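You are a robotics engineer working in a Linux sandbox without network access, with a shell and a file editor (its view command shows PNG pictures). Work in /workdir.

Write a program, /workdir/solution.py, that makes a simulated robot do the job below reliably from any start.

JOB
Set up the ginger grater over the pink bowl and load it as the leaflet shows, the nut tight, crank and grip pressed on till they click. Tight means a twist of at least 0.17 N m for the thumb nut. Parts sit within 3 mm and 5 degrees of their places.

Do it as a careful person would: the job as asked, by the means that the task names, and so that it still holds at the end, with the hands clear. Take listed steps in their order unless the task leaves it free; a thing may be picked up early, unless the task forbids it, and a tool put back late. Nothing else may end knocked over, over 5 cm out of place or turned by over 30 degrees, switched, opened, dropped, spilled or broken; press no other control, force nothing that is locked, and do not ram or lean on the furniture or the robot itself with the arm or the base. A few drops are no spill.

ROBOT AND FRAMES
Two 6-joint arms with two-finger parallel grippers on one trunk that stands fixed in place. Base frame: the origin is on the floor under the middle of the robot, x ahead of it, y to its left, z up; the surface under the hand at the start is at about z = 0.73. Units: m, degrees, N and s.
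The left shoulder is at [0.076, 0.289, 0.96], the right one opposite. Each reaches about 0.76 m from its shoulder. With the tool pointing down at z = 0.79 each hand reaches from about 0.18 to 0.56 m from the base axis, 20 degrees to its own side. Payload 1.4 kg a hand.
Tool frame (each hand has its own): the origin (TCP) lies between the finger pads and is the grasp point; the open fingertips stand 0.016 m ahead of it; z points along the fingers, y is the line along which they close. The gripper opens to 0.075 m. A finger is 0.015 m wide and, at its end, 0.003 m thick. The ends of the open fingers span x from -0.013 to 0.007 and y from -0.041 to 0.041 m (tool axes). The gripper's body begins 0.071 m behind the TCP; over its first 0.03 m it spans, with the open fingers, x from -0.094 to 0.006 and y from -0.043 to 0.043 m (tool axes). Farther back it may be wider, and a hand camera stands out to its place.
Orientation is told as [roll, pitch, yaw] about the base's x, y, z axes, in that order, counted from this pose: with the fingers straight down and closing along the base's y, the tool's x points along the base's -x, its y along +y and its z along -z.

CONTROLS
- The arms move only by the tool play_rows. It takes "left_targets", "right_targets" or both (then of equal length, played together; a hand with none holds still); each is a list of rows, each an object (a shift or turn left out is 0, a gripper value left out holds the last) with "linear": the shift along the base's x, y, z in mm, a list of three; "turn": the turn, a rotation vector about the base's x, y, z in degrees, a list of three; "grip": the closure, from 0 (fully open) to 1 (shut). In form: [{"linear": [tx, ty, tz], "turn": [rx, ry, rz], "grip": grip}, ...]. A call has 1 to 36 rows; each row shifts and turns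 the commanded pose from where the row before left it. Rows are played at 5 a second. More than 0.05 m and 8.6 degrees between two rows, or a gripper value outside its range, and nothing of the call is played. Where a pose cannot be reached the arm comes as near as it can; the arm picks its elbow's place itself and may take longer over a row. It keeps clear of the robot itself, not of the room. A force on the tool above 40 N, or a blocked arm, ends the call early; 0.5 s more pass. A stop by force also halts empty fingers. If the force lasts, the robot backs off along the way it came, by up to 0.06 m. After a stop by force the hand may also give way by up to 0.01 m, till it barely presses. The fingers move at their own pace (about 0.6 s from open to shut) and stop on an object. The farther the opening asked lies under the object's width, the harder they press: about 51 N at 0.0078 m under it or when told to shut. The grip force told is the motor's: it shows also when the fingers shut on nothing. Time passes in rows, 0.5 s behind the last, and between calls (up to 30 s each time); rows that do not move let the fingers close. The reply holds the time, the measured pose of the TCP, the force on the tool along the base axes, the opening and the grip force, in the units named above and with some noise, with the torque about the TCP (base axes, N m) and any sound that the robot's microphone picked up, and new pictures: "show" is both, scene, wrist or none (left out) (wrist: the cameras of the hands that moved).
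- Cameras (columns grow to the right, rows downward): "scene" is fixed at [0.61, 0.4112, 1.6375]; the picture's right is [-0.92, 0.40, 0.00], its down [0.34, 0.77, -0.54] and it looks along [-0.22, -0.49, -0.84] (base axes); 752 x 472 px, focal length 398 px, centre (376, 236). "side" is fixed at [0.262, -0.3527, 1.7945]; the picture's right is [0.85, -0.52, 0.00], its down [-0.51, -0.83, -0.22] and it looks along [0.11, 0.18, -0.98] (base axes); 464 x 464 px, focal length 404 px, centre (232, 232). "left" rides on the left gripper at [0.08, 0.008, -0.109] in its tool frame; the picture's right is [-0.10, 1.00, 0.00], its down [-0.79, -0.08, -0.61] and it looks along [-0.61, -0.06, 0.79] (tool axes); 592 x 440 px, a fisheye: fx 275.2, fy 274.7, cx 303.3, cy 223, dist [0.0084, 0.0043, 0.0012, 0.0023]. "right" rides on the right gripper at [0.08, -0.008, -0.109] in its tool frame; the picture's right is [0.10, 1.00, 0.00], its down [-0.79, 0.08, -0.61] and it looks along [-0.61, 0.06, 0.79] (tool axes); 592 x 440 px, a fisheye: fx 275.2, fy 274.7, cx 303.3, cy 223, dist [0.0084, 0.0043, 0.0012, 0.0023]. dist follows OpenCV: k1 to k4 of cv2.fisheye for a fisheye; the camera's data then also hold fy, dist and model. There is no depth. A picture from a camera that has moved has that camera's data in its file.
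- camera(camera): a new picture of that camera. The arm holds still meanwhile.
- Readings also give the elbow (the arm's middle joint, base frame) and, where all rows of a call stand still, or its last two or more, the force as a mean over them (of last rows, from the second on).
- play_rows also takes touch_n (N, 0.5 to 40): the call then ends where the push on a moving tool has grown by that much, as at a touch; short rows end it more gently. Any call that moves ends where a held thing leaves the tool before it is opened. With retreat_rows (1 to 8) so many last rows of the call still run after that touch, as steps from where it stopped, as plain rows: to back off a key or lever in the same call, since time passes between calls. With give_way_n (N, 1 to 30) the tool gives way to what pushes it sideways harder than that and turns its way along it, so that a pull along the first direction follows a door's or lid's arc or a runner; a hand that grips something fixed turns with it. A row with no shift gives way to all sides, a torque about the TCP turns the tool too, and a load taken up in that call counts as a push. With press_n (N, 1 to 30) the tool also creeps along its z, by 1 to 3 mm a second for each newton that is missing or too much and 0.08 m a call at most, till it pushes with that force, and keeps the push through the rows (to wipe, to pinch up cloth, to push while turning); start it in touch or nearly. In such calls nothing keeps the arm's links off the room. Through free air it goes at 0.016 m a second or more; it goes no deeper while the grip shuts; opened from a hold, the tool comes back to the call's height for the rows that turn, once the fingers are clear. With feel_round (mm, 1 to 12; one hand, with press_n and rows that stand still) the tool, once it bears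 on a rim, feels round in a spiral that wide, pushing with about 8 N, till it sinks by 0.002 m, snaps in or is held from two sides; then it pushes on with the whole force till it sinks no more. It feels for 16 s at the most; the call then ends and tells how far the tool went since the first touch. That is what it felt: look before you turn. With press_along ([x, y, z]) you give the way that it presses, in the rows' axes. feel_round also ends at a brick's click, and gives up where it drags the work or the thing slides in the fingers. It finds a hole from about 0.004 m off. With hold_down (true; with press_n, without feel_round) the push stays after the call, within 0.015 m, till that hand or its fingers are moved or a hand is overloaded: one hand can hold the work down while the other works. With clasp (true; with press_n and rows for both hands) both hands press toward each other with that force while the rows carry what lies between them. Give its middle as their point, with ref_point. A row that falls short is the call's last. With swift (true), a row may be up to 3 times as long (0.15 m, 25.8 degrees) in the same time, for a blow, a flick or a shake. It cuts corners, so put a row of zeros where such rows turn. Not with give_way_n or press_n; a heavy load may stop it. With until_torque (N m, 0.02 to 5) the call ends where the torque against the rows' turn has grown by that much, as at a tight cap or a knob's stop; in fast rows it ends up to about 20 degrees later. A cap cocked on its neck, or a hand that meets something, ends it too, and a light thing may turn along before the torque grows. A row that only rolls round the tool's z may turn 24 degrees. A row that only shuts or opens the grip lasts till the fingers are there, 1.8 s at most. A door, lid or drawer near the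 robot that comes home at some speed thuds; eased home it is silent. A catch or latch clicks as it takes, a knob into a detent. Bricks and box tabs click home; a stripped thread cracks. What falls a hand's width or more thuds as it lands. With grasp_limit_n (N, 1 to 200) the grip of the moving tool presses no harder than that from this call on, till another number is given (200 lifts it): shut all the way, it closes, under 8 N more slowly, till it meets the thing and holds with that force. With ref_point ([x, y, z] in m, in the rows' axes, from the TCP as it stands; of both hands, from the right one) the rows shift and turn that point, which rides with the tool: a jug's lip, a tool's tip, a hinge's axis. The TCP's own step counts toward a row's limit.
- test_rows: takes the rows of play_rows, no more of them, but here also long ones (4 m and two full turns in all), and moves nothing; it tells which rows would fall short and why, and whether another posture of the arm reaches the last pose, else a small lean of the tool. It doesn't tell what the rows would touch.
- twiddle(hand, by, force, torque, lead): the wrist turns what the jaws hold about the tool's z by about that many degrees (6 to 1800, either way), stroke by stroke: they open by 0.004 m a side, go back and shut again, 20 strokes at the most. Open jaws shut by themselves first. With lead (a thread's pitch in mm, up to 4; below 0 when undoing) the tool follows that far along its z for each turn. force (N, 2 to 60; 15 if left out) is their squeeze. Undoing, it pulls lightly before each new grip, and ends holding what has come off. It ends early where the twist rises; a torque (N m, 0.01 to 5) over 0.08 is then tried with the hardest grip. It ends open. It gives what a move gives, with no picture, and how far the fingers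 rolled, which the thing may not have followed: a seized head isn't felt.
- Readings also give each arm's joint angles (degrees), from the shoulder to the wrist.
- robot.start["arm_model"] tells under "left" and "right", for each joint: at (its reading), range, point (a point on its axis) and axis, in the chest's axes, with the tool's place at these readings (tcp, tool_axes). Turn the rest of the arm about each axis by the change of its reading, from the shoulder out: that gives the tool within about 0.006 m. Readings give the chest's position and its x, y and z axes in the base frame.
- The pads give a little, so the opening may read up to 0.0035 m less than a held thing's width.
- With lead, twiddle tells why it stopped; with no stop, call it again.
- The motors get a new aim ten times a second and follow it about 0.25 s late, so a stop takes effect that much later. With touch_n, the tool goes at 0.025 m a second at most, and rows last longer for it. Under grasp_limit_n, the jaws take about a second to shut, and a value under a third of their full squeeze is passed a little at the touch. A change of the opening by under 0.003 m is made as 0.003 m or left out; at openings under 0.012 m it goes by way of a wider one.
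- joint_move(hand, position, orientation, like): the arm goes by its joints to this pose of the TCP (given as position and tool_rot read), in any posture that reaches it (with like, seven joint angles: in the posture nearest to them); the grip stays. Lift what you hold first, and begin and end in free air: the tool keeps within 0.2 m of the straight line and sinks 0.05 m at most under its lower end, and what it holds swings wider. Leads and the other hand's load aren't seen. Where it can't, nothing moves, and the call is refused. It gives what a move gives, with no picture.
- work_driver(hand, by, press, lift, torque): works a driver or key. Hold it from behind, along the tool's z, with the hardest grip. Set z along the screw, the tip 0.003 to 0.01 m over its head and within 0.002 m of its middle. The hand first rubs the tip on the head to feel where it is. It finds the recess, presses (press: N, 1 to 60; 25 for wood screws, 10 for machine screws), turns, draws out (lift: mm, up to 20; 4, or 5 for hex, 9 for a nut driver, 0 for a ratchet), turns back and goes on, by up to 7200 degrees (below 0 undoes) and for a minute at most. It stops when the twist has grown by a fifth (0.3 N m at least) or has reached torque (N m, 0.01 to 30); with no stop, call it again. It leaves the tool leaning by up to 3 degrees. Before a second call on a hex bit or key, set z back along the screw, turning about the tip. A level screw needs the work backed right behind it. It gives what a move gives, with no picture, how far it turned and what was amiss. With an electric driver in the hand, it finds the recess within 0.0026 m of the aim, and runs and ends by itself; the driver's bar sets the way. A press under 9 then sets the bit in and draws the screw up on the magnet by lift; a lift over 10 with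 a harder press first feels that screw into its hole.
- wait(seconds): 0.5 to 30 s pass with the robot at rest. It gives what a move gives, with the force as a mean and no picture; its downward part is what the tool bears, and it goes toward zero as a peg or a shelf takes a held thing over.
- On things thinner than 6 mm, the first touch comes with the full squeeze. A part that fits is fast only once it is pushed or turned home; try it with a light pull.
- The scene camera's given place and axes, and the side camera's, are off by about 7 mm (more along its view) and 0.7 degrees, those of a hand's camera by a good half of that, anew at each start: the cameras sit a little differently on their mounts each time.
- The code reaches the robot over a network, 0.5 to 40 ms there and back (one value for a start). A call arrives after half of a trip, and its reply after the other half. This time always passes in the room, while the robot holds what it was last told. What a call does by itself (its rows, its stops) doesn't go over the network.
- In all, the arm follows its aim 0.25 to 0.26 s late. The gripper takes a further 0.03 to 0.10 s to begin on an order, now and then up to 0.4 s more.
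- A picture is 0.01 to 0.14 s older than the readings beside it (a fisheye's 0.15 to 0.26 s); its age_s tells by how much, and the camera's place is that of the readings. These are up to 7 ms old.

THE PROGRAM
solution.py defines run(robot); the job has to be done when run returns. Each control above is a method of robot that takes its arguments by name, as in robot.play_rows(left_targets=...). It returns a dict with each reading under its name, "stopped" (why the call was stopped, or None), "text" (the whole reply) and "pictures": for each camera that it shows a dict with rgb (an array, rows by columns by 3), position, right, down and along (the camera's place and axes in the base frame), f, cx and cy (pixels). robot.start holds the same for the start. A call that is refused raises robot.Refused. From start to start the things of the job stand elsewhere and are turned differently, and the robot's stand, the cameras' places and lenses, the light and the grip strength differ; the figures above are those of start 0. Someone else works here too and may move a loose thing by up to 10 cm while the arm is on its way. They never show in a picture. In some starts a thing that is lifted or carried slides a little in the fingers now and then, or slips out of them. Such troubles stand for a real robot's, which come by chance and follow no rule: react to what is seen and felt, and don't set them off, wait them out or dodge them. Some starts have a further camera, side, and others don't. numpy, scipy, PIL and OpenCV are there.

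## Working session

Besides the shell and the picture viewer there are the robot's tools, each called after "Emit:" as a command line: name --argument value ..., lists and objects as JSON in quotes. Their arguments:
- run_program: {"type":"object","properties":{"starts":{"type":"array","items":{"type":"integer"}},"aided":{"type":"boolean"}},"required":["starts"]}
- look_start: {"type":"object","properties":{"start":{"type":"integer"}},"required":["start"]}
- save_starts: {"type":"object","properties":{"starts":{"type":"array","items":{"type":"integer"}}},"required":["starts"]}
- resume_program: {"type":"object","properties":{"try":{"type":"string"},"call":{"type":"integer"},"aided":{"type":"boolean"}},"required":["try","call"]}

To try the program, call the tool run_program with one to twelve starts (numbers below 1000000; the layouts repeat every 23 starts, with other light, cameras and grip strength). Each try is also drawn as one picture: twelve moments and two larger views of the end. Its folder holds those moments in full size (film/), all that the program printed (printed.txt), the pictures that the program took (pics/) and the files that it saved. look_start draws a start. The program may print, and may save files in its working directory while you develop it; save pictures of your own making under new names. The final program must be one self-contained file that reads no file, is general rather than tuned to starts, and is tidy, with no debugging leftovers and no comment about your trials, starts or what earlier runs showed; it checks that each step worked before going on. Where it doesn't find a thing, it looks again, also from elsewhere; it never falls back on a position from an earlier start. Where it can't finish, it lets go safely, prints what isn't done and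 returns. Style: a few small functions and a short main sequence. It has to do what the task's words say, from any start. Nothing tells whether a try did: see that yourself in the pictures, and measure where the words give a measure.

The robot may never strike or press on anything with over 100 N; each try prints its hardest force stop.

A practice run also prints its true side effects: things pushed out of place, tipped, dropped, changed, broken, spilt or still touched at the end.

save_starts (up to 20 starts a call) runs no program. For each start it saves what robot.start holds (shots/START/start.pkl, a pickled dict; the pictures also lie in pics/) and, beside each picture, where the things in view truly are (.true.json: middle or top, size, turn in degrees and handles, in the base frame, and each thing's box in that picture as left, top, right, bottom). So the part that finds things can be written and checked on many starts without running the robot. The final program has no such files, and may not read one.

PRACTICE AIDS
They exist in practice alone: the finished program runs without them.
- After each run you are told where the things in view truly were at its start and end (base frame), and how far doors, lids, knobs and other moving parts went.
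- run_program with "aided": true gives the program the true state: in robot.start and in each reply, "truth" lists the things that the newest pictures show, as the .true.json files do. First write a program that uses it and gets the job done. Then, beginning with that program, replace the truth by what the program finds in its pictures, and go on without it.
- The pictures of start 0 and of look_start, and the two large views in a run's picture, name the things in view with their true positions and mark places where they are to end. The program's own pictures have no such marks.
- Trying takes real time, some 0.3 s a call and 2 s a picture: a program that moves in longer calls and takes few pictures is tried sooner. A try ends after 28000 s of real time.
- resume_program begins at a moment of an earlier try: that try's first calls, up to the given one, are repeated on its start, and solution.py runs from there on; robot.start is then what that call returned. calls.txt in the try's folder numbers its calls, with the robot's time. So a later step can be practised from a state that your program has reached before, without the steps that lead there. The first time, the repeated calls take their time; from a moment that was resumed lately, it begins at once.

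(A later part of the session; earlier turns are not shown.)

Emit:
run_program --starts '[230,231,232,233,234,235,236,237,238,239,240,241]'

```text
start 230: the program ran to its end; ended at 1639 s after 1219 calls; force stops 0; side effects: none; picture: runs/078_start230/film.png
truly, at the start (base frame, m): grater base middle [0.462, -0.01, 0.745], turned 8.0 degrees; catch bowl middle [0.605, 0.185, 0.76], turned 108.0 degrees; grater column middle [0.667, -0.059, 0.765], turned -173.0 degrees; drum housing middle [0.602, -0.198, 0.778], turned -95.0 degrees; grating drum middle [0.365, 0.166, 0.764], turned 98.0 degrees; feed hopper middle [0.52, -0.355, 0.758], turned 180.0 degrees; ginger chunk middle [0.449, 0.218, 0.748], turned 70.0 degrees; ginger chunk middle [0.487, 0.151, 0.748], turned -65.0 degrees; pusher middle [0.552, -0.424, 0.764], turned 57.0 degrees; thumb nut middle [0.477, -0.558, 0.739], turned -2.0 degrees; grater crank middle [0.435, -0.243, 0.74], turned 63.0 degrees; crank grip middle [0.386, -0.411, 0.742], turned 21.0 degrees; drum cradle middle [0.363, 0.175, 0.742], turned -82.0 degrees
truly, at the end (base frame, m): grater base middle [0.42, -0.014, 0.745], turned -115.0 degrees; catch bowl middle [0.437, 0.021, 0.774], turned 87.0 degrees; grater column middle [0.385, -0.063, 0.779], turned -115.0 degrees; drum housing middle [0.396, -0.063, 0.844], turned -113.0 degrees; grating drum middle [0.398, -0.06, 0.847], turned 157.0 degrees; feed hopper middle [0.397, -0.061, 0.907], turned -113.0 degrees; ginger chunk middle [0.39, -0.073, 0.89], turned 63.0 degrees; ginger chunk middle [0.401, -0.051, 0.89], turned -26.0 degrees; pusher middle [0.395, -0.061, 0.943], turned 67.0 degrees; thumb nut middle [0.348, -0.047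, 0.76], turned 57.0 degrees; grater crank middle [0.373, -0.114, 0.821], turned 159.0 degrees; crank grip middle [0.364, -0.128, 0.792], turned -23.0 degrees; drum cradle middle [0.363, 0.175, 0.742], turned -82.0 degrees
setting the base in reach: a move was stopped: stopped in row 5 (right hand): the held thing left the tool; the commanded pose is now the measured one
The grater is set up and loaded.

start 231: the program ran to its end; ended at 1354 s after 1022 calls; force stops 0; side effects: none; picture: runs/078_start231/film.png
truly, at the start (base frame, m): grater base middle [0.328, 0.068, 0.745], turned -91.0 degrees; catch bowl middle [0.542, 0.296, 0.76], turned -111.0 degrees; grater column middle [0.499, 0.0, 0.765], turned 173.0 degrees; drum housing middle [0.602, 0.148, 0.778], turned -72.0 degrees; grating drum middle [0.388, 0.37, 0.764], turned 106.0 degrees; feed hopper middle [0.587, 0.056, 0.758], turned 167.0 degrees; ginger chunk middle [0.372, 0.26, 0.748], turned 57.0 degrees; ginger chunk middle [0.338, 0.213, 0.748], turned -17.0 degrees; pusher middle [0.375, -0.201, 0.764], turned 138.0 degrees; thumb nut middle [0.479, -0.2, 0.739], turned 25.0 degrees; grater crank middle [0.426, -0.129, 0.74], turned 17.0 degrees; crank grip middle [0.427, -0.364, 0.742], turned 41.0 degrees; drum cradle middle [0.385, 0.379, 0.742], turned -74.0 degrees
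truly, at the end (base frame, m): grater base middle [0.328, 0.068, 0.745], turned -91.0 degrees; catch bowl middle [0.329, 0.106, 0.774], turned -132.0 degrees; grater column middle [0.315, 0.008, 0.779], turned -91.0 degrees; drum housing middle [0.326, 0.013, 0.844], turned -89.0 degrees; grating drum middle [0.326, 0.017, 0.847], turned -179.0 degrees; feed hopper middle [0.326, 0.015, 0.907], turned 91.0 degrees; ginger chunk middle [0.327, 0.001, 0.89], turned 135.0 degrees; ginger chunk middle [0.326, 0.025, 0.89], turned -20.0 degrees; pusher middle [0.325, 0.015, 0.942], turned -89.0 degrees; thumb nut middle [0.275, 0.009, 0.76], turned 173.0 degrees; grater crank middle [0.324, -0.043, 0.821], turned -177.0 degrees; crank grip middle [0.322, -0.059, 0.793], turned 1.0 degrees; drum cradle middle [0.386, 0.379, 0.742], turned -73.0 degrees
setting the base in reach: the base lies the other way round
column: the column is not where it was
drum: the drum slipped out of the fingers
hopper: the hopper slipped out of the fingers
The grater is set up and loaded.

start 232: the program ran to its end; ended at 1562 s after 1152 calls; force stops 0; side effects: none; picture: runs/078_start232/film.png
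truly, at the start (base frame, m): grater base middle [0.379, -0.07, 0.745], turned 27.0 degrees; catch bowl middle [0.437, 0.233, 0.76], turned -100.0 degrees; grater column middle [0.257, -0.237, 0.765], turned -119.0 degrees; drum housing middle [0.543, -0.248, 0.778], turned -6.0 degrees; grating drum middle [0.272, 0.166, 0.764], turned 106.0 degrees; feed hopper middle [0.442, -0.223, 0.758], turned -167.0 degrees; ginger chunk middle [0.439, 0.099, 0.748], turned 0.0 degrees; ginger chunk middle [0.582, 0.279, 0.748], turned 178.0 degrees; pusher middle [0.284, -0.338, 0.764], turned -4.0 degrees; thumb nut middle [0.583, -0.423, 0.739], turned -5.0 degrees; grater crank middle [0.412, -0.394, 0.74], turned -87.0 degrees; crank grip middle [0.342, -0.457, 0.742], turned 38.0 degrees; drum cradle middle [0.269, 0.175, 0.742], turned -74.0 degrees
truly, at the end (base frame, m): grater base middle [0.377, 0.04, 0.745], turned -108.0 degrees; catch bowl middle [0.389, 0.076, 0.774], turned -127.0 degrees; grater column middle [0.348, -0.014, 0.779], turned -108.0 degrees; drum housing middle [0.36, -0.012, 0.844], turned -106.0 degrees; grating drum middle [0.361, -0.008, 0.847], turned 164.0 degrees; feed hopper middle [0.359, -0.011, 0.907], turned -106.0 degrees; ginger chunk middle [0.356, -0.024, 0.89], turned 62.0 degrees; ginger chunk middle [0.363, 0.002, 0.89], turned 134.0 degrees; pusher middle [0.358, -0.011, 0.942], turned -106.0 degrees; thumb nut middle [0.309, -0.002, 0.76], turned -117.0 degrees; grater crank middle [0.341, -0.065, 0.821], turned 166.0 degrees; crank grip middle [0.334, -0.08, 0.793], turned -16.0 degrees; drum cradle middle [0.269, 0.175, 0.742], turned -74.0 degrees
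setting the base in reach: the base is not where it was
crank: the crank slipped out of the fingers
The grater is set up and loaded.

start 233: the program ran to its end; ended at 1839 s after 1367 calls; force stops 0; side effects: none; picture: runs/078_start233/film.png
truly, at the start (base frame, m): grater base middle [0.529, -0.121, 0.745], turned 172.0 degrees; catch bowl middle [0.545, 0.14, 0.76], turned 159.0 degrees; grater column middle [0.351, -0.222, 0.765], turned -10.0 degrees; drum housing middle [0.627, -0.306, 0.778], turned -30.0 degrees; grating drum middle [0.386, 0.14, 0.764], turned 77.0 degrees; feed hopper middle [0.5, -0.605, 0.758], turned -133.0 degrees; ginger chunk middle [0.359, 0.024, 0.748], turned -36.0 degrees; ginger chunk middle [0.405, 0.314, 0.748], turned 85.0 degrees; pusher middle [0.37, -0.46, 0.764], turned 171.0 degrees; thumb nut middle [0.66, -0.492, 0.739], turned 46.0 degrees; grater crank middle [0.492, -0.318, 0.74], turned 137.0 degrees; crank grip middle [0.553, -0.474, 0.742], turned 151.0 degrees; drum cradle middle [0.389, 0.15, 0.742], turned -103.0 degrees
truly, at the end (base frame, m): grater base middle [0.437, -0.097, 0.745], turned -115.0 degrees; catch bowl middle [0.454, -0.063, 0.774], turned 132.0 degrees; grater column middle [0.401, -0.146, 0.779], turned -115.0 degrees; drum housing middle [0.413, -0.146, 0.844], turned -113.0 degrees; grating drum middle [0.415, -0.143, 0.847], turned 157.0 degrees; feed hopper middle [0.414, -0.144, 0.907], turned -113.0 degrees; ginger chunk middle [0.418, -0.132, 0.89], turned 42.0 degrees; ginger chunk middle [0.409, -0.154, 0.89], turned 2.0 degrees; pusher middle [0.414, -0.143, 0.942], turned -113.0 degrees; thumb nut middle [0.364, -0.13, 0.76], turned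 97.0 degrees; grater crank middle [0.389, -0.197, 0.821], turned 159.0 degrees; crank grip middle [0.38, -0.211, 0.792], turned -23.0 degrees; drum cradle middle [0.388, 0.149, 0.742], turned -104.0 degrees
setting the base in reach: the base lies the other way round
The grater is set up and loaded.

start 234: the program ran to its end; ended at 1502 s after 941 calls; force stops 0; side effects: none; picture: runs/078_start234/film.png
truly, at the start (base frame, m): grater base middle [0.313, -0.03, 0.745], turned -119.0 degrees; catch bowl middle [0.525, 0.181, 0.76], turned 91.0 degrees; grater column middle [0.273, -0.187, 0.765], turned -87.0 degrees; drum housing middle [0.522, 0.016, 0.778], turned 54.0 degrees; grating drum middle [0.253, 0.185, 0.764], turned 74.0 degrees; feed hopper middle [0.323, -0.243, 0.758], turned -174.0 degrees; ginger chunk middle [0.393, 0.32, 0.748], turned -78.0 degrees; ginger chunk middle [0.438, 0.276, 0.748], turned -18.0 degrees; pusher middle [0.31, -0.551, 0.764], turned 28.0 degrees; thumb nut middle [0.457, -0.171, 0.739], turned 135.0 degrees; grater crank middle [0.338, -0.396, 0.74], turned -134.0 degrees; crank grip middle [0.243, -0.423, 0.742], turned 104.0 degrees; drum cradle middle [0.256, 0.194, 0.742], turned -106.0 degrees; leaflet middle [0.717, -0.062, 0.863], turned -90.0 degrees
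truly, at the end (base frame, m): grater base middle [0.354, 0.014, 0.745], turned -98.0 degrees; catch bowl middle [0.36, 0.052, 0.775], turned 62.0 degrees; grater column middle [0.334, -0.044, 0.779], turned -98.0 degrees; drum housing middle [0.346, -0.04, 0.844], turned -98.0 degrees; grating drum middle [0.346, -0.037, 0.847], turned -178.0 degrees; feed hopper middle [0.323, -0.243, 0.758], turned -174.0 degrees; ginger chunk middle [0.393, 0.32, 0.748], turned -78.0 degrees; ginger chunk middle [0.438, 0.276, 0.748], turned -18.0 degrees; pusher middle [0.31, -0.551, 0.764], turned 28.0 degrees; thumb nut middle [0.294, -0.038, 0.76], turned 148.0 degrees; grater crank middle [0.363, -0.1, 0.844], turned -8.0 degrees; crank grip middle [0.376, -0.296, 0.747], turned -110.0 degrees; drum cradle middle [0.254, 0.194, 0.742], turned -106.0 degrees
grip: the grip slipped out of the fingers
grip: the grip slipped out of the fingers
grip: the grip is not where it was
grip: the grip is not where it was
grip: the grip is not where it was
grip: the grip is not where it was
grip: the grip is not where it was
grip: the grip is not where it was
Not done: grip, letting the crank hang, hopper, first ginger, second ginger, pusher

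start 235: the program ran to its end; ended at 1496 s after 1047 calls; force stops 0; side effects: none; picture: runs/078_start235/film.png
truly, at the start (base frame, m): grater base middle [0.484, 0.081, 0.745], turned -73.0 degrees; catch bowl middle [0.608, 0.302, 0.76], turned -179.0 degrees; grater column middle [0.44, -0.235, 0.765], turned 93.0 degrees; drum housing middle [0.57, -0.096, 0.778], turned 96.0 degrees; grating drum middle [0.299, 0.236, 0.764], turned 72.0 degrees; feed hopper middle [0.544, -0.316, 0.758], turned 24.0 degrees; ginger chunk middle [0.501, 0.393, 0.748], turned -23.0 degrees; ginger chunk middle [0.502, 0.467, 0.748], turned -40.0 degrees; pusher middle [0.399, -0.318, 0.764], turned 129.0 degrees; thumb nut middle [0.396, -0.148, 0.739], turned 133.0 degrees; grater crank middle [0.463, -0.487, 0.74], turned 180.0 degrees; crank grip middle [0.311, 0.006, 0.742], turned -39.0 degrees; drum cradle middle [0.302, 0.244, 0.742], turned -108.0 degrees
truly, at the end (base frame, m): grater base middle [0.439, 0.053, 0.745], turned -100.0 degrees; catch bowl middle [0.446, 0.091, 0.774], turned 144.0 degrees; grater column middle [0.416, -0.004, 0.779], turned -100.0 degrees; drum housing middle [0.428, -0.001, 0.844], turned -99.0 degrees; grating drum middle [0.429, 0.002, 0.847], turned 171.0 degrees; feed hopper middle [0.428, 0.001, 0.907], turned 81.0 degrees; ginger chunk middle [0.425, -0.015, 0.89], turned -77.0 degrees; ginger chunk middle [0.428, 0.009, 0.89], turned 157.0 degrees; pusher middle [0.427, 0.001, 0.943], turned -99.0 degrees; thumb nut middle [0.377, 0.003, 0.76], turned 177.0 degrees; grater crank middle [0.419, -0.057, 0.821], turned 176.0 degrees; crank grip middle [0.416, -0.072, 0.792], turned -9.0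 degrees; drum cradle middle [0.302, 0.244, 0.742], turned -108.0 degrees
The grater is set up and loaded.

start 236: the program ran to its end; ended at 1547 s after 1154 calls; force stops 0; side effects: none; picture: runs/078_start236/film.png
truly, at the start (base frame, m): grater base middle [0.476, 0.113, 0.745], turned -11.0 degrees; catch bowl middle [0.338, 0.487, 0.76], turned -154.0 degrees; grater column middle [0.385, -0.218, 0.765], turned 4.0 degrees; drum housing middle [0.374, -0.34, 0.778], turned 30.0 degrees; grating drum middle [0.304, 0.282, 0.764], turned 76.0 degrees; feed hopper middle [0.512, -0.069, 0.758], turned 171.0 degrees; ginger chunk middle [0.486, 0.411, 0.748], turned -59.0 degrees; ginger chunk middle [0.47, 0.503, 0.748], turned 117.0 degrees; pusher middle [0.598, -0.305, 0.764], turned -84.0 degrees; thumb nut middle [0.504, -0.327, 0.739], turned -168.0 degrees; grater crank middle [0.3, -0.219, 0.74], turned 91.0 degrees; crank grip middle [0.486, -0.259, 0.742], turned 105.0 degrees; drum cradle middle [0.306, 0.291, 0.742], turned -104.0 degrees
truly, at the end (base frame, m): grater base middle [0.349, 0.08, 0.745], turned -96.0 degrees; catch bowl middle [0.354, 0.118, 0.774], turned 151.0 degrees; grater column middle [0.331, 0.021, 0.779], turned -96.0 degrees; drum housing middle [0.342, 0.026, 0.844], turned -95.0 degrees; grating drum middle [0.343, 0.03, 0.847], turned 175.0 degrees; feed hopper middle [0.342, 0.028, 0.907], turned -95.0 degrees; ginger chunk middle [0.342, 0.014, 0.89], turned -80.0 degrees; ginger chunk middle [0.343, 0.044, 0.89], turned 66.0 degrees; pusher middle [0.342, 0.028, 0.942], turned -95.0 degrees; thumb nut middle [0.291, 0.026, 0.76], turned -114.0 degrees; grater crank middle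 [0.335, -0.03, 0.821], turned 177.0 degrees; crank grip middle [0.33, -0.045, 0.793], turned -5.0 degrees; drum cradle middle [0.306, 0.291, 0.742], turned -104.0 degrees
The grater is set up and loaded.

start 237: the program ran to its end; ended at 1448 s after 1094 calls; force stops 0; side effects: none; picture: runs/078_start237/film.png
truly, at the start (base frame, m): grater base middle [0.459, -0.043, 0.745], turned -14.0 degrees; catch bowl middle [0.614, 0.207, 0.76], turned 103.0 degrees; grater column middle [0.574, -0.334, 0.765], turned 63.0 degrees; drum housing middle [0.453, -0.223, 0.778], turned -177.0 degrees; grating drum middle [0.462, 0.228, 0.764], turned 114.0 degrees; feed hopper middle [0.448, -0.32, 0.758], turned -63.0 degrees; ginger chunk middle [0.571, 0.427, 0.748], turned -55.0 degrees; ginger chunk middle [0.553, 0.324, 0.748], turned -95.0 degrees; pusher middle [0.492, -0.523, 0.764], turned -57.0 degrees; thumb nut middle [0.516, -0.416, 0.739], turned -106.0 degrees; grater crank middle [0.425, -0.419, 0.74], turned 21.0 degrees; crank grip middle [0.366, -0.302, 0.742], turned -84.0 degrees; drum cradle middle [0.458, 0.237, 0.742], turned -66.0 degrees
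truly, at the end (base frame, m): grater base middle [0.422, 0.031, 0.745], turned -105.0 degrees; catch bowl middle [0.432, 0.068, 0.774], turned 29.0 degrees; grater column middle [0.394, -0.024, 0.779], turned -105.0 degrees; drum housing middle [0.406, -0.021, 0.844], turned -103.0 degrees; grating drum middle [0.407, -0.018, 0.847], turned 167.0 degrees; feed hopper middle [0.407, -0.019, 0.907], turned 77.0 degrees; ginger chunk middle [0.41, -0.008, 0.89], turned -84.0 degrees; ginger chunk middle [0.405, -0.033, 0.89], turned -125.0 degrees; pusher middle [0.407, -0.018, 0.943], turned 77.0 degrees; thumb nut middle [0.355, -0.013, 0.76], turned -46.0 degrees; grater crank middle [0.391, -0.076, 0.821], turned 169.0 degrees; crank grip middle [0.386, -0.091, 0.792], turned -13.0 degrees; drum cradle middle [0.458, 0.236, 0.742], turned -66.0 degrees
The grater is set up and loaded.

start 238: the program ran to its end; ended at 1947 s after 1438 calls; force stops 0; side effects: none; picture: runs/078_start238/film.png
truly, at the start (base frame, m): grater base middle [0.587, -0.201, 0.745], turned 44.0 degrees; catch bowl middle [0.609, 0.03, 0.76], turned 10.0 degrees; grater column middle [0.339, -0.213, 0.765], turned 9.0 degrees; drum housing middle [0.402, -0.359, 0.778], turned 102.0 degrees; grating drum middle [0.48, 0.032, 0.764], turned 94.0 degrees; feed hopper middle [0.7, -0.464, 0.758], turned -158.0 degrees; ginger chunk middle [0.439, 0.221, 0.748], turned -153.0 degrees; ginger chunk middle [0.377, 0.117, 0.748], turned 81.0 degrees; pusher middle [0.403, -0.55, 0.764], turned -24.0 degrees; thumb nut middle [0.421, -0.181, 0.739], turned 103.0 degrees; grater crank middle [0.509, -0.415, 0.74], turned 88.0 degrees; crank grip middle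 [0.418, -0.476, 0.742], turned -151.0 degrees; drum cradle middle [0.48, 0.042, 0.742], turned -86.0 degrees
truly, at the end (base frame, m): grater base middle [0.393, -0.116, 0.745], turned -119.0 degrees; catch bowl middle [0.412, -0.082, 0.774], turned 7.0 degrees; grater column middle [0.354, -0.162, 0.779], turned -119.0 degrees; drum housing middle [0.366, -0.163, 0.844], turned -120.0 degrees; grating drum middle [0.368, -0.16, 0.847], turned 150.0 degrees; feed hopper middle [0.367, -0.161, 0.907], turned -120.0 degrees; ginger chunk middle [0.375, -0.15, 0.89], turned 133.0 degrees; ginger chunk middle [0.36, -0.173, 0.89], turned 42.0 degrees; pusher middle [0.366, -0.161, 0.943], turned 60.0 degrees; thumb nut middle [0.318, -0.143, 0.76], turned -60.0 degrees; grater crank middle [0.337, -0.211, 0.821], turned 153.0 degrees; crank grip middle [0.329, -0.224, 0.792], turned -30.0 degrees
setting the base in reach: the base is not where it was
The grater is set up and loaded.

start 239: the program ran to its end; ended at 3330 s after 1825 calls; force stops 0; side effects: rotary grip on the floor; picture: runs/078_start239/film.png
truly, at the start (base frame, m): grater base middle [0.479, 0.054, 0.745], turned 15.0 degrees; catch bowl middle [0.552, 0.291, 0.76], turned 167.0 degrees; grater column middle [0.687, 0.073, 0.765], turned 140.0 degrees; drum housing middle [0.507, -0.124, 0.778], turned 38.0 degrees; grating drum middle [0.422, 0.237, 0.764], turned 95.0 degrees; feed hopper middle [0.644, -0.088, 0.758], turned 83.0 degrees; ginger chunk middle [0.665, 0.273, 0.748], turned 76.0 degrees; ginger chunk middle [0.672, 0.339, 0.748], turned -54.0 degrees; pusher middle [0.399, -0.319, 0.764], turned 121.0 degrees; thumb nut middle [0.468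, -0.216, 0.739], turned -148.0 degrees; grater crank middle [0.774, -0.304, 0.74], turned 92.0 degrees; crank grip middle [0.555, -0.297, 0.742], turned -34.0 degrees; drum cradle middle [0.421, 0.247, 0.742], turned -85.0 degrees
truly, at the end (base frame, m): grater base middle [0.418, 0.036, 0.745], turned -99.0 degrees; catch bowl middle [0.424, 0.074, 0.774], turned 143.0 degrees; grater column middle [0.397, -0.022, 0.779], turned -99.0 degrees; drum housing middle [0.409, -0.019, 0.844], turned -98.0 degrees; grating drum middle [0.41, -0.016, 0.847], turned -96.0 degrees; feed hopper middle [0.644, -0.088, 0.758], turned 83.0 degrees; ginger chunk middle [0.665, 0.273, 0.748], turned 76.0 degrees; ginger chunk middle [0.672, 0.339, 0.748], turned -54.0 degrees; pusher middle [0.399, -0.319, 0.764], turned 121.0 degrees; thumb nut middle [0.357, -0.016, 0.76], turned -157.0 degrees; grater crank middle [0.685, -0.29, 0.74], turned 8.0 degrees; crank grip middle [0.833, -0.693, 0.012], turned 165.0 degrees; drum cradle middle [0.421, 0.247, 0.742], turned -85.0 degrees
housing: the housing slipped out of the fingers
housing: the housing slipped out of the fingers
crank: not found: grip
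crank: not found: grip
crank: not found: grip
crank: not found: grip
crank: not found: grip
crank: not found: grip
crank: not found: grip
crank: not found: grip
Not done: crank, grip, letting the crank hang, hopper, first ginger, second ginger, pusher

start 240: the program ran to its end; ended at 1591 s after 1155 calls; force stops 0; side effects: none; picture: runs/078_start240/film.png
truly, at the start (base frame, m): grater base middle [0.395, -0.021, 0.745], turned -157.0 degrees; catch bowl middle [0.499, 0.242, 0.76], turned -25.0 degrees; grater column middle [0.303, -0.242, 0.765], turned -80.0 degrees; drum housing middle [0.618, -0.141, 0.778], turned 103.0 degrees; grating drum middle [0.287, 0.225, 0.764], turned 85.0 degrees; feed hopper middle [0.483, -0.268, 0.758], turned -103.0 degrees; ginger chunk middle [0.441, 0.409, 0.748], turned 66.0 degrees; ginger chunk middle [0.487, 0.125, 0.748], turned -175.0 degrees; pusher middle [0.632, -0.25, 0.764], turned -51.0 degrees; thumb nut middle [0.287, -0.461, 0.739], turned -97.0 degrees; grater crank middle [0.608, -0.412, 0.74], turned -92.0 degrees; crank grip middle [0.584, -0.04, 0.742], turned 80.0 degrees; drum cradle middle [0.288, 0.235, 0.742], turned -95.0 degrees
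truly, at the end (base frame, m): grater base middle [0.413, -0.006, 0.745], turned -110.0 degrees; catch bowl middle [0.426, 0.031, 0.774], turned -65.0 degrees; grater column middle [0.381, -0.058, 0.779], turned -109.0 degrees; drum housing middle [0.394, -0.057, 0.844], turned -109.0 degrees; grating drum middle [0.395, -0.054, 0.847], turned 161.0 degrees; feed hopper middle [0.394, -0.056, 0.907], turned -109.0 degrees; ginger chunk middle [0.39, -0.067, 0.89], turned 3.0 degrees; ginger chunk middle [0.399, -0.04, 0.89], turned 163.0 degrees; pusher middle [0.393, -0.055, 0.943], turned -109.0 degrees; thumb nut middle [0.343, -0.045, 0.76], turned -25.0 degrees; grater crank middle [0.374, -0.11, 0.821], turned 163.0 degrees; crank grip middle [0.367, -0.124, 0.792], turned -19.0 degrees; drum cradle middle [0.288, 0.234, 0.742], turned -95.0 degrees
The grater is set up and loaded.

start 241: the program ran to its end; ended at 1667 s after 1239 calls; force stops 0; side effects: none; picture: runs/078_start241/film.png
truly, at the start (base frame, m): grater base middle [0.423, -0.041, 0.745], turned -26.0 degrees; catch bowl middle [0.536, 0.238, 0.76], turned -69.0 degrees; grater column middle [0.484, -0.211, 0.765], turned -105.0 degrees; drum housing middle [0.601, -0.407, 0.778], turned 24.0 degrees; grating drum middle [0.31, 0.15, 0.764], turned 78.0 degrees; feed hopper middle [0.445, -0.294, 0.758], turned -32.0 degrees; ginger chunk middle [0.46, 0.465, 0.748], turned -116.0 degrees; ginger chunk middle [0.307, 0.287, 0.748], turned 88.0 degrees; pusher middle [0.419, -0.533, 0.764], turned 24.0 degrees; thumb nut middle [0.366, -0.181, 0.739], turned -17.0 degrees; grater crank middle [0.419, -0.39, 0.74], turned -155.0 degrees; crank grip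 middle [0.37, -0.254, 0.742], turned -84.0 degrees; drum cradle middle [0.312, 0.159, 0.742], turned -102.0 degrees; leaflet middle [0.689, -0.129, 0.863], turned -86.0 degrees
truly, at the end (base frame, m): grater base middle [0.396, 0.036, 0.745], turned -111.0 degrees; catch bowl middle [0.41, 0.073, 0.774], turned -66.0 degrees; grater column middle [0.363, -0.015, 0.779], turned -111.0 degrees; drum housing middle [0.375, -0.014, 0.844], turned -110.0 degrees; grating drum middle [0.376, -0.012, 0.847], turned 160.0 degrees; feed hopper middle [0.376, -0.013, 0.907], turned 70.0 degrees; ginger chunk middle [0.37, -0.025, 0.89], turned 163.0 degrees; ginger chunk middle [0.379, -0.001, 0.89], turned -7.0 degrees; pusher middle [0.376, -0.012, 0.943], turned 70.0 degrees; thumb nut middle [0.325, -0.001, 0.76], turned 141.0 degrees; grater crank middle [0.354, -0.067, 0.821], turned 162.0 degrees; crank grip middle [0.347, -0.081, 0.792], turned -20.0 degrees; drum cradle middle [0.312, 0.159, 0.742], turned -102.0 degrees
housing: the housing lies the other way round
grip: the grip slipped out of the fingers
grip: the robot was in its own way
The grater is set up and loaded.
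```

```bash
cd /workdir; ls runs/078_start234 runs/078_start234/film; ls runs/078_start234/pics | grep png | tail -40 | tr '\n' ' '; tail -60 runs/078_start234/calls.txt | grep camera | tr '\n' ' '; cat runs/078_start234/pics/$(ls runs/078_start234/pics | grep json | tail -1) | head -c 700
```

```text
runs/078_start234:
calls.txt
film
film.png
pics
printed.txt
solution.py

runs/078_start234/film:
00_0s.png
01_50s.png
02_109s.png
03_181s.png
04_256s.png
05_368s.png
06_504s.png
07_689s.png
08_898s.png
09_1110s.png
10_1301s.png
11_1502s.png
890_right.png 894_right.png 896_right.png 898_right.png 901_right.png 903_right.png 905_right.png 907_right.png 911_right.png 913_right.png 916_right.png 919_right.png 921_right.png 924_right.png 927_right.png 930_right.png 933_right.png 935_right.png 939_right.png 941_right.png 943_right.png 946_right.png 948_right.png 950_right.png 952_right.png 954_right.png 956_right.png 958_right.png 961_right.png 964_right.png 967_right.png 972_right.png 974_right.png 976_right.png 978_right.png 981_right.png 985_right.png 989_right.png 991_right.png 994_right.png 882 1375.0 s camera 884 1378.2 s camera 886 1381.9 s camera 889 1388.4 s camera 891 1392.0 s camera 893 1397.7 s camera 895 1401.4 s camera 897 1405.1 s camera 899 1408.7 s camera 901 1413.0 s camera 904 1418.5 s camera 907 1426.2 s camera 910 1432.8 s camera 914 1443.6 s camera 916 1446.6 s camera 918 1449.3 s camera 920 1452.2 s camera 923 1456.9 s camera 927 1465.2 s camera 931 1472.8 s camera 933 1475.9 s camera 936 1490.5 s camera {"position": [0.3094, -0.309, 0.919], "right": [-0.0747, 0.9965, 0.0363], "down": [0.8552, 0.0453, 0.5164], "along": [0.513, 0.0696, -0.8555], "f": 275.2, "cx": 303.3, "cy": 223.0, "fy": 274.7, "dist": [0.0084, 0.0043, 0.0012, 0.0023], "model": "fisheye",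 "age_s": 0.193}
```

View /workdir/runs/078_start234/film.png

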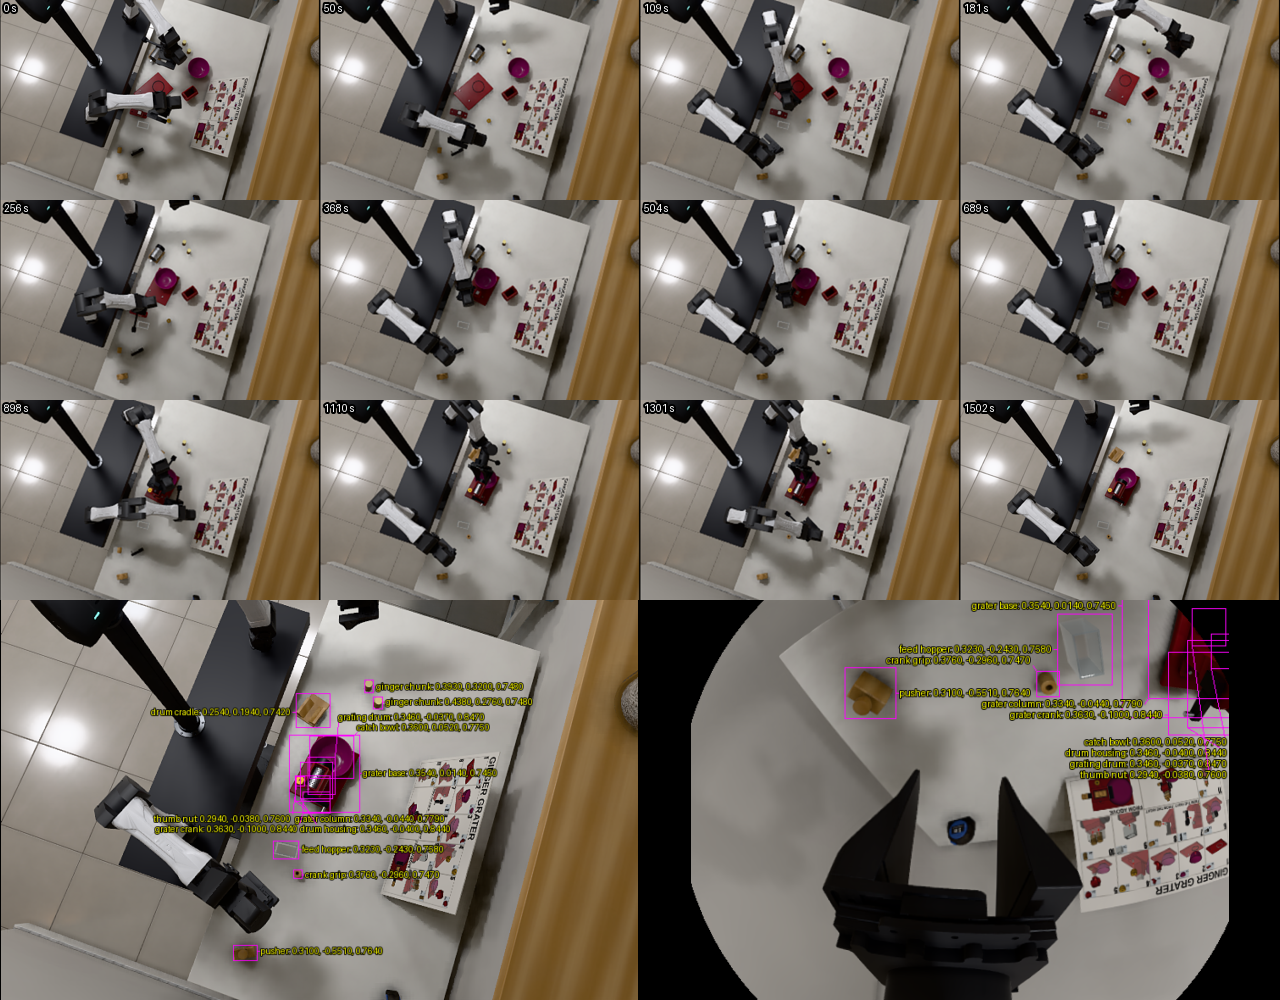

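```bash
cd /workdir; ls runs | tail -14; cat runs/078_start239/printed.txt; cat runs/078_start234/printed.txt; cat src/30_parts*
```

```text
077_start228
077_start229
078_start230
078_start231
078_start232
078_start233
078_start234
078_start235
078_start236
078_start237
078_start238
078_start239
078_start240
078_start241
housing: the housing slipped out of the fingers
housing: the housing slipped out of the fingers
crank: not found: grip
crank: not found: grip
crank: not found: grip
crank: not found: grip
crank: not found: grip
crank: not found: grip
crank: not found: grip
crank: not found: grip
Not done: crank, grip, letting the crank hang, hopper, first ginger, second ginger, pusher
grip: the grip slipped out of the fingers
grip: the grip slipped out of the fingers
grip: the grip is not where it was
grip: the grip is not where it was
grip: the grip is not where it was
grip: the grip is not where it was
grip: the grip is not where it was
grip: the grip is not where it was
Not done: grip, letting the crank hang, hopper, first ginger, second ginger, pusher
# ---------------------------------------------------------------- the parts

def both(half, middle=0.0):
    return middle - half, middle + half


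def square(half, z, x=0.0, y=0.0):
    return both(half, x), both(half, y), z


def base_shape():
    posts = [lathe([(15.65, 2.9), (31, 2.9)], shift(60, -52.1)), lathe([(15.65, 4), (26.7, 4), (28.2, 2.5)], shift(60, 30), (1,))]
    corners = [[[94.2 * x, 64.1 * y, 9.8, -y * math.sin(a), x * math.cos(a), 0, 5.8, 0, side, 4]]
               for x, y, side in itertools.product((1, -1), repeat=3) for a in np.radians([15, 30, 45, 60, 75])]
    return Shape([box(both(100), both(69.9), (4, 15.65), 5.8), *posts], [], [ring(shift(-39, 0, 16.4), 34.8, 2.3), *corners], RED, (0, 19))


def bowl_shape():
    wall = [(0, 28), (10, 42), (22, 52), (38, 59), (60, 62)]
    shape = Shape([lathe(wall)], [lathe([(max(h, 3), r - 3) for h, r in wall] + [(99, 59)])], tint=PINK)
    flank = ring(shift(z=48), 25, 50) * (0.4, 0.4, 1, 1, 1, 1, 1, 1, 1, 2)
    shape.lines = np.vstack([ring(shift(z=60), 63.5), flank[flank[:, 8] == 1]])
    shape.half[:2] = 63.5
    return shape


def finger_shape():
    tip, middle, root = ((-5.6, 7.7), (-0.7, 1.75), 12.5), ((-26.7, 8.1), (0.2, 6.3), -14.5), ((-48.6, 8.5), (1.1, 16.7), -40)
    shape = Shape([wedge(middle, tip), wedge(root, middle), wedge(((-66, 9), (1.5, 23), -60), root)], tint=DARK)
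    shape.lines = shape.lines[shape.lines[:, 2] > -39.9]
    return shape


def pinch(point, yaw=0.0, bite=8.0, lean=0.0, tilts=range(-180, 180, 10)):
    """Tool poses that close on a point along one line, with the fingertips so far past the point."""
    return [shift(*point) @ turn("z", yaw) @ turn("x", lean) @ turn("z", flip) @ turn("y", 180 + tilt) @ shift(z=bite - 16)
            for flip in (0, 180) for tilt in tilts]


def half_turn(axis, *point):
    return shift(*point) @ turn(axis, 180) @ inv(shift(*point))


def stances(shape, folds):
    """The ways in which a shape may come to lie when it falls over."""
    points = shape.middle + shape.half * np.random.default_rng(0).uniform(-1, 1, (4000, 3))
    centre, planes = points[shape.gap(points) < 0].mean(0), ConvexHull(shape.corners).equations
    for down in [(0, 0, -1), (1, 0, 0), (0, 1, 0), (-1, 0, 0), (0, -1, 0), (0, 0, 1)][:{1: 6, 2: 3}.get(folds, 2)]:
        for _ in range(9):
            *down, offset = planes[np.argmin(planes[:, :3] @ down / (planes[:, :3] @ centre + planes[:, 3]))]
        roll = math.degrees(math.atan2(down[1], down[0])) * (folds < 4)
        yield shift(z=-offset) @ turn("y", math.degrees(math.acos(-round(down[2], 6)))) @ turn("z", -roll)


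def stance_near(rests, pose):
    """Which of the rests a pose is nearest to, and that rest turned as the pose is."""
    way = np.argmax(rests[:, 2, :3] @ pose[2, :3])
    return way, turn("z", yaw_of(pose @ inv(rests[way]))) @ rests[way]


class Kind:
    """What is known of a part beforehand. It looks the same so many folds round its z, and goes into place down its z.
    Its twin is the half turn after which it looks nearly the same."""

    def __init__(self, shape, pinches=(), folds=1, rests=(EYE,), squeeze=200, twin=None, weight=0.3):
        self.shape, self.rests, self.squeeze, self.twin, self.weight = shape, np.array(rests), squeeze, twin, weight
        self.folds = turn("z", np.arange(folds) * 360 / folds)
        self.falls = np.array([*rests, *(s for s in stances(shape, folds) if abs(s[2, 2] - rests[0][2, 2]) > 0.3)])
        self.grasps = np.array([grasp for _, grasps in pinches for grasp in grasps])
        self.widths = np.array([width for width, grasps in pinches for _ in grasps])
        points = np.vstack([shape.corners, shape.lines[:, :3]])
        self.skin = points[np.unique((points / 14).round(), axis=0, return_index=True)[1]]


ROUND = 24
FINGER = finger_shape()
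PALM = Shape([box((-94, 6), both(43), (-85, -62)), lathe([(-200, 30), (-85, 30)], shift(-44))])
BASE = Kind(base_shape(), twin=half_turn("z"))
BOWL = Kind(bowl_shape(), [(4, pinch((59.5, 0, 52), 90, lean=8))], ROUND, squeeze=25, weight=1.2)
COLUMN = Kind(Shape([slab(both(18), both(53), (0, 6), 8), box(both(16), both(15, 11), (3.4, 52), 2.6),
                     box(*square(10.1, (52, 67.9), y=11)), wedge(square(10.1, 67.9, y=11), square(8, 70, y=11))],
                    [lathe([(0, 4.6), (6, 4.6)], shift(y=41)), lathe([(0, 3.6), (6, 3.6)], shift(y=-41))],
                    tint=RED, tinted=(-1, 52.5)),
              [(30, pinch((0, 11, 40))), (32, pinch((0, 11, 40), 90))], twin=half_turn("z", 0, 11), weight=2)
NUT = Kind(Shape([lathe([(0, 8), (6.4, 8)]), lathe([(6.4, 12.1), (19, 12.1)])], [lathe([(0, 2.9), (19, 2.9)])], tint=TAN, matt=False),
           [(24.2, pinch((0, 0, 13), bite=7)), (24.2, pinch((0, 0, 13), bite=4, tilts=[*range(30, 90, 5), *range(275, 335, 5)])),
            (24.2, pinch((0, 0, 9.5), bite=3, tilts=range(90, 271, 5))), (19, pinch((0, 0, 9.5), bite=4, lean=90, tilts=[0]))], ROUND)
NUT.falls = np.array([*NUT.falls, half_turn("x", 0, 0, 9.5)])
BARREL = shift(z=52.3) @ turn("y", 90)
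HOUSING = Kind(Shape([lathe([(-39.3, 30), (39.3, 30)], BARREL), box((-37, 34.06), both(20.9), (67.3, 97)),
                      box((-14.5, 25.6), both(17.5), (0, 21))],
                     [lathe([(-39.3, 25.76), (34, 25.76)], BARREL), lathe([(34, 8.5), (39.3, 8.5)], BARREL),
                      box((-33.9, 31), both(17.8), (83.6, 97)), box(both(28.8, -1.5), both(14.6), (52.3, 83.6)),
                      wedge(square(12, 0, 5.5), square(10.4, 2, 5.5)), box(*square(10.4, (2, 18), 5.5))], tint=RED),
               [(41.8, pinch((0, 0, 88))), (60, pinch((0, 0, 52.3))), (40.1, pinch((5.5, 0, 10), 90, bite=0)),
                *((3.1, pinch((x, 0, 93), 90, bite=4)) for x in (32.5, -35.5))],
               twin=half_turn("z"), weight=1.6)
DRUM = Kind(Shape([lathe([(36.5, 28.5), (58.5, 28.5)]), lathe([(-33.4, 25.3), (36.5, 25.3)]),
                   lathe([(-44.6, 7.5), (-33.4, 7.5)]), box(*square(5.05, (-58.5, -44.6)))],
                  [lathe([(-31, 22.9), (58.5, 22.9)], creases=(1,))], [ring(shift(z=-31), 25.3)], DARK, (36, 59)),
            [(57, pinch((0, 0, 49), yaw)) for yaw in range(0, 90, 15)]
            + [(50.6, pinch((0, 0, -26), yaw, 1.5, tilts=[*range(115, 150, 5), *range(215, 250, 5)])) for yaw in (-5, 0, 5)],
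            4, [shift(z=28.5) @ turn("y", -90), shift(z=26.8) @ turn("y", -87.4)], weight=1.3)
DRUM.shape.patches.append(circle(shift(z=-33), 25.3, 24))
CRANK = Kind(Shape([box(*square(12, (0, 18))), box((12, 56), both(8), (0, 14)),
                    lathe([(0, 8), (14, 8)], shift(56)), lathe([(14, 4), (29.7, 4)], shift(56))],
                   [wedge(square(6.8, 0), square(5.3, 1.5)), box(*square(5.3, (1.5, 13)))], tint=DARK, tinted=(-1, 18.5)),
             [*((14, pinch((x, 0, 7), bite=4, lean=90)) for x in (32, 37, 42)), (18, pinch((0, 0, 9), bite=4, lean=90)),
              *((8, pinch((56, 0, 24), yaw, bite=3)) for yaw in range(0, 180, 10))],
             rests=[shift(z=13) @ turn("y", 5.2) @ turn("x", side) for side in (90, -90)], twin=half_turn("x", 0, 0, 7))
GRIP = Kind(Shape([lathe([(0, 11.9), (16.4, 11.9)], creases=(0,)), lathe([(16.4, 11.9), (26.8, 12.7), (33, 9.1)], creases=(1, 2))],
                  [lathe([(0, 5.8), (1.5, 4.2)]), lathe([(1.5, 4.2), (15, 4.2)], creases=())], tint=TAN),
            [(25, pinch((0, 0, 13), bite=7, tilts=range(-180, 180, 5)))], ROUND, [shift(z=11.9) @ turn("y", 88.5)], twin=half_turn("x", 0, 0, 16.5))
HOPPER = Kind(Shape([box(both(32), both(17.55), (0, 56))], [box(both(28.9), both(14.45), (0, 56))], tint=GLASS, matt=False),
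              [(35.1, pinch((0, 0, 44))), (64, pinch((0, 0, 44), 90))], 2, squeeze=20)
END_TO_END = (35, pinch((0, 0, 18), bite=-5, lean=90))
GINGER = Kind(Shape([lathe([(0, 11.4), (36, 11.4)])], tint=TAN),
              [(22.8, pinch((0, 0, 33), bite=4, tilts=range(-60, 61, 5)) @ shift(-2.5)), (22.8, pinch((0, 0, 27), bite=5)), END_TO_END],
              ROUND, squeeze=6)
PUSHER = Kind(Shape([box(both(28), both(13.6), (2, 45)), wedge((both(26), both(11.6), 0), (both(28), both(13.6), 2)),
                     wedge((both(28), both(13.6), 45), (both(26), both(11.6), 47)),
                     lathe([(47, 8), (56.5, 12.9), (66.8, 12.9), (69, 10)], creases=(1, 2))], tint=TAN),
              [(27.2, pinch((0, 0, 39), bite=7)), (56, pinch((0, 0, 39), 90, bite=7))], 2, weight=0.7)
POSTS = np.array([(60, 30, 25), (60, -52.1, 25)])
POST_HOLDS = [Kind(BASE.shape, [(width, pinch(post, yaw, 5, tilts=range(-40, 41, 10))) for yaw in range(0, 180, 15)])
              for post, width in zip(POSTS, (8, 5.8))]
HUB_PRESS = Kind(CRANK.shape, [(0, pinch((0, 0, 28), yaw, 0, lean, (-15, 0, 15))) for yaw in range(0, 180, 15) for lean in (-30, -15, 0, 15, 30)])
GRIP_CLAMP = Kind(Shape([lathe([(0, 12.5), (26, 12.5)])]), [(47, pinch((0, 0, z), bite=6, lean=90)) for z in (5, 8)])
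GINGER_ENDS = Kind(GINGER.shape, [END_TO_END])
TOWER = Shape([box((-103, 100), both(70), (0, 76)), box((-10, 150), both(35), (0, 210))])
CRADLED = shift(9, 0, 34) @ turn("y", -90)
CRADLE = Kind(Shape([box(both(45), both(34), (0, 24))], tint=TAN), folds=2)
```

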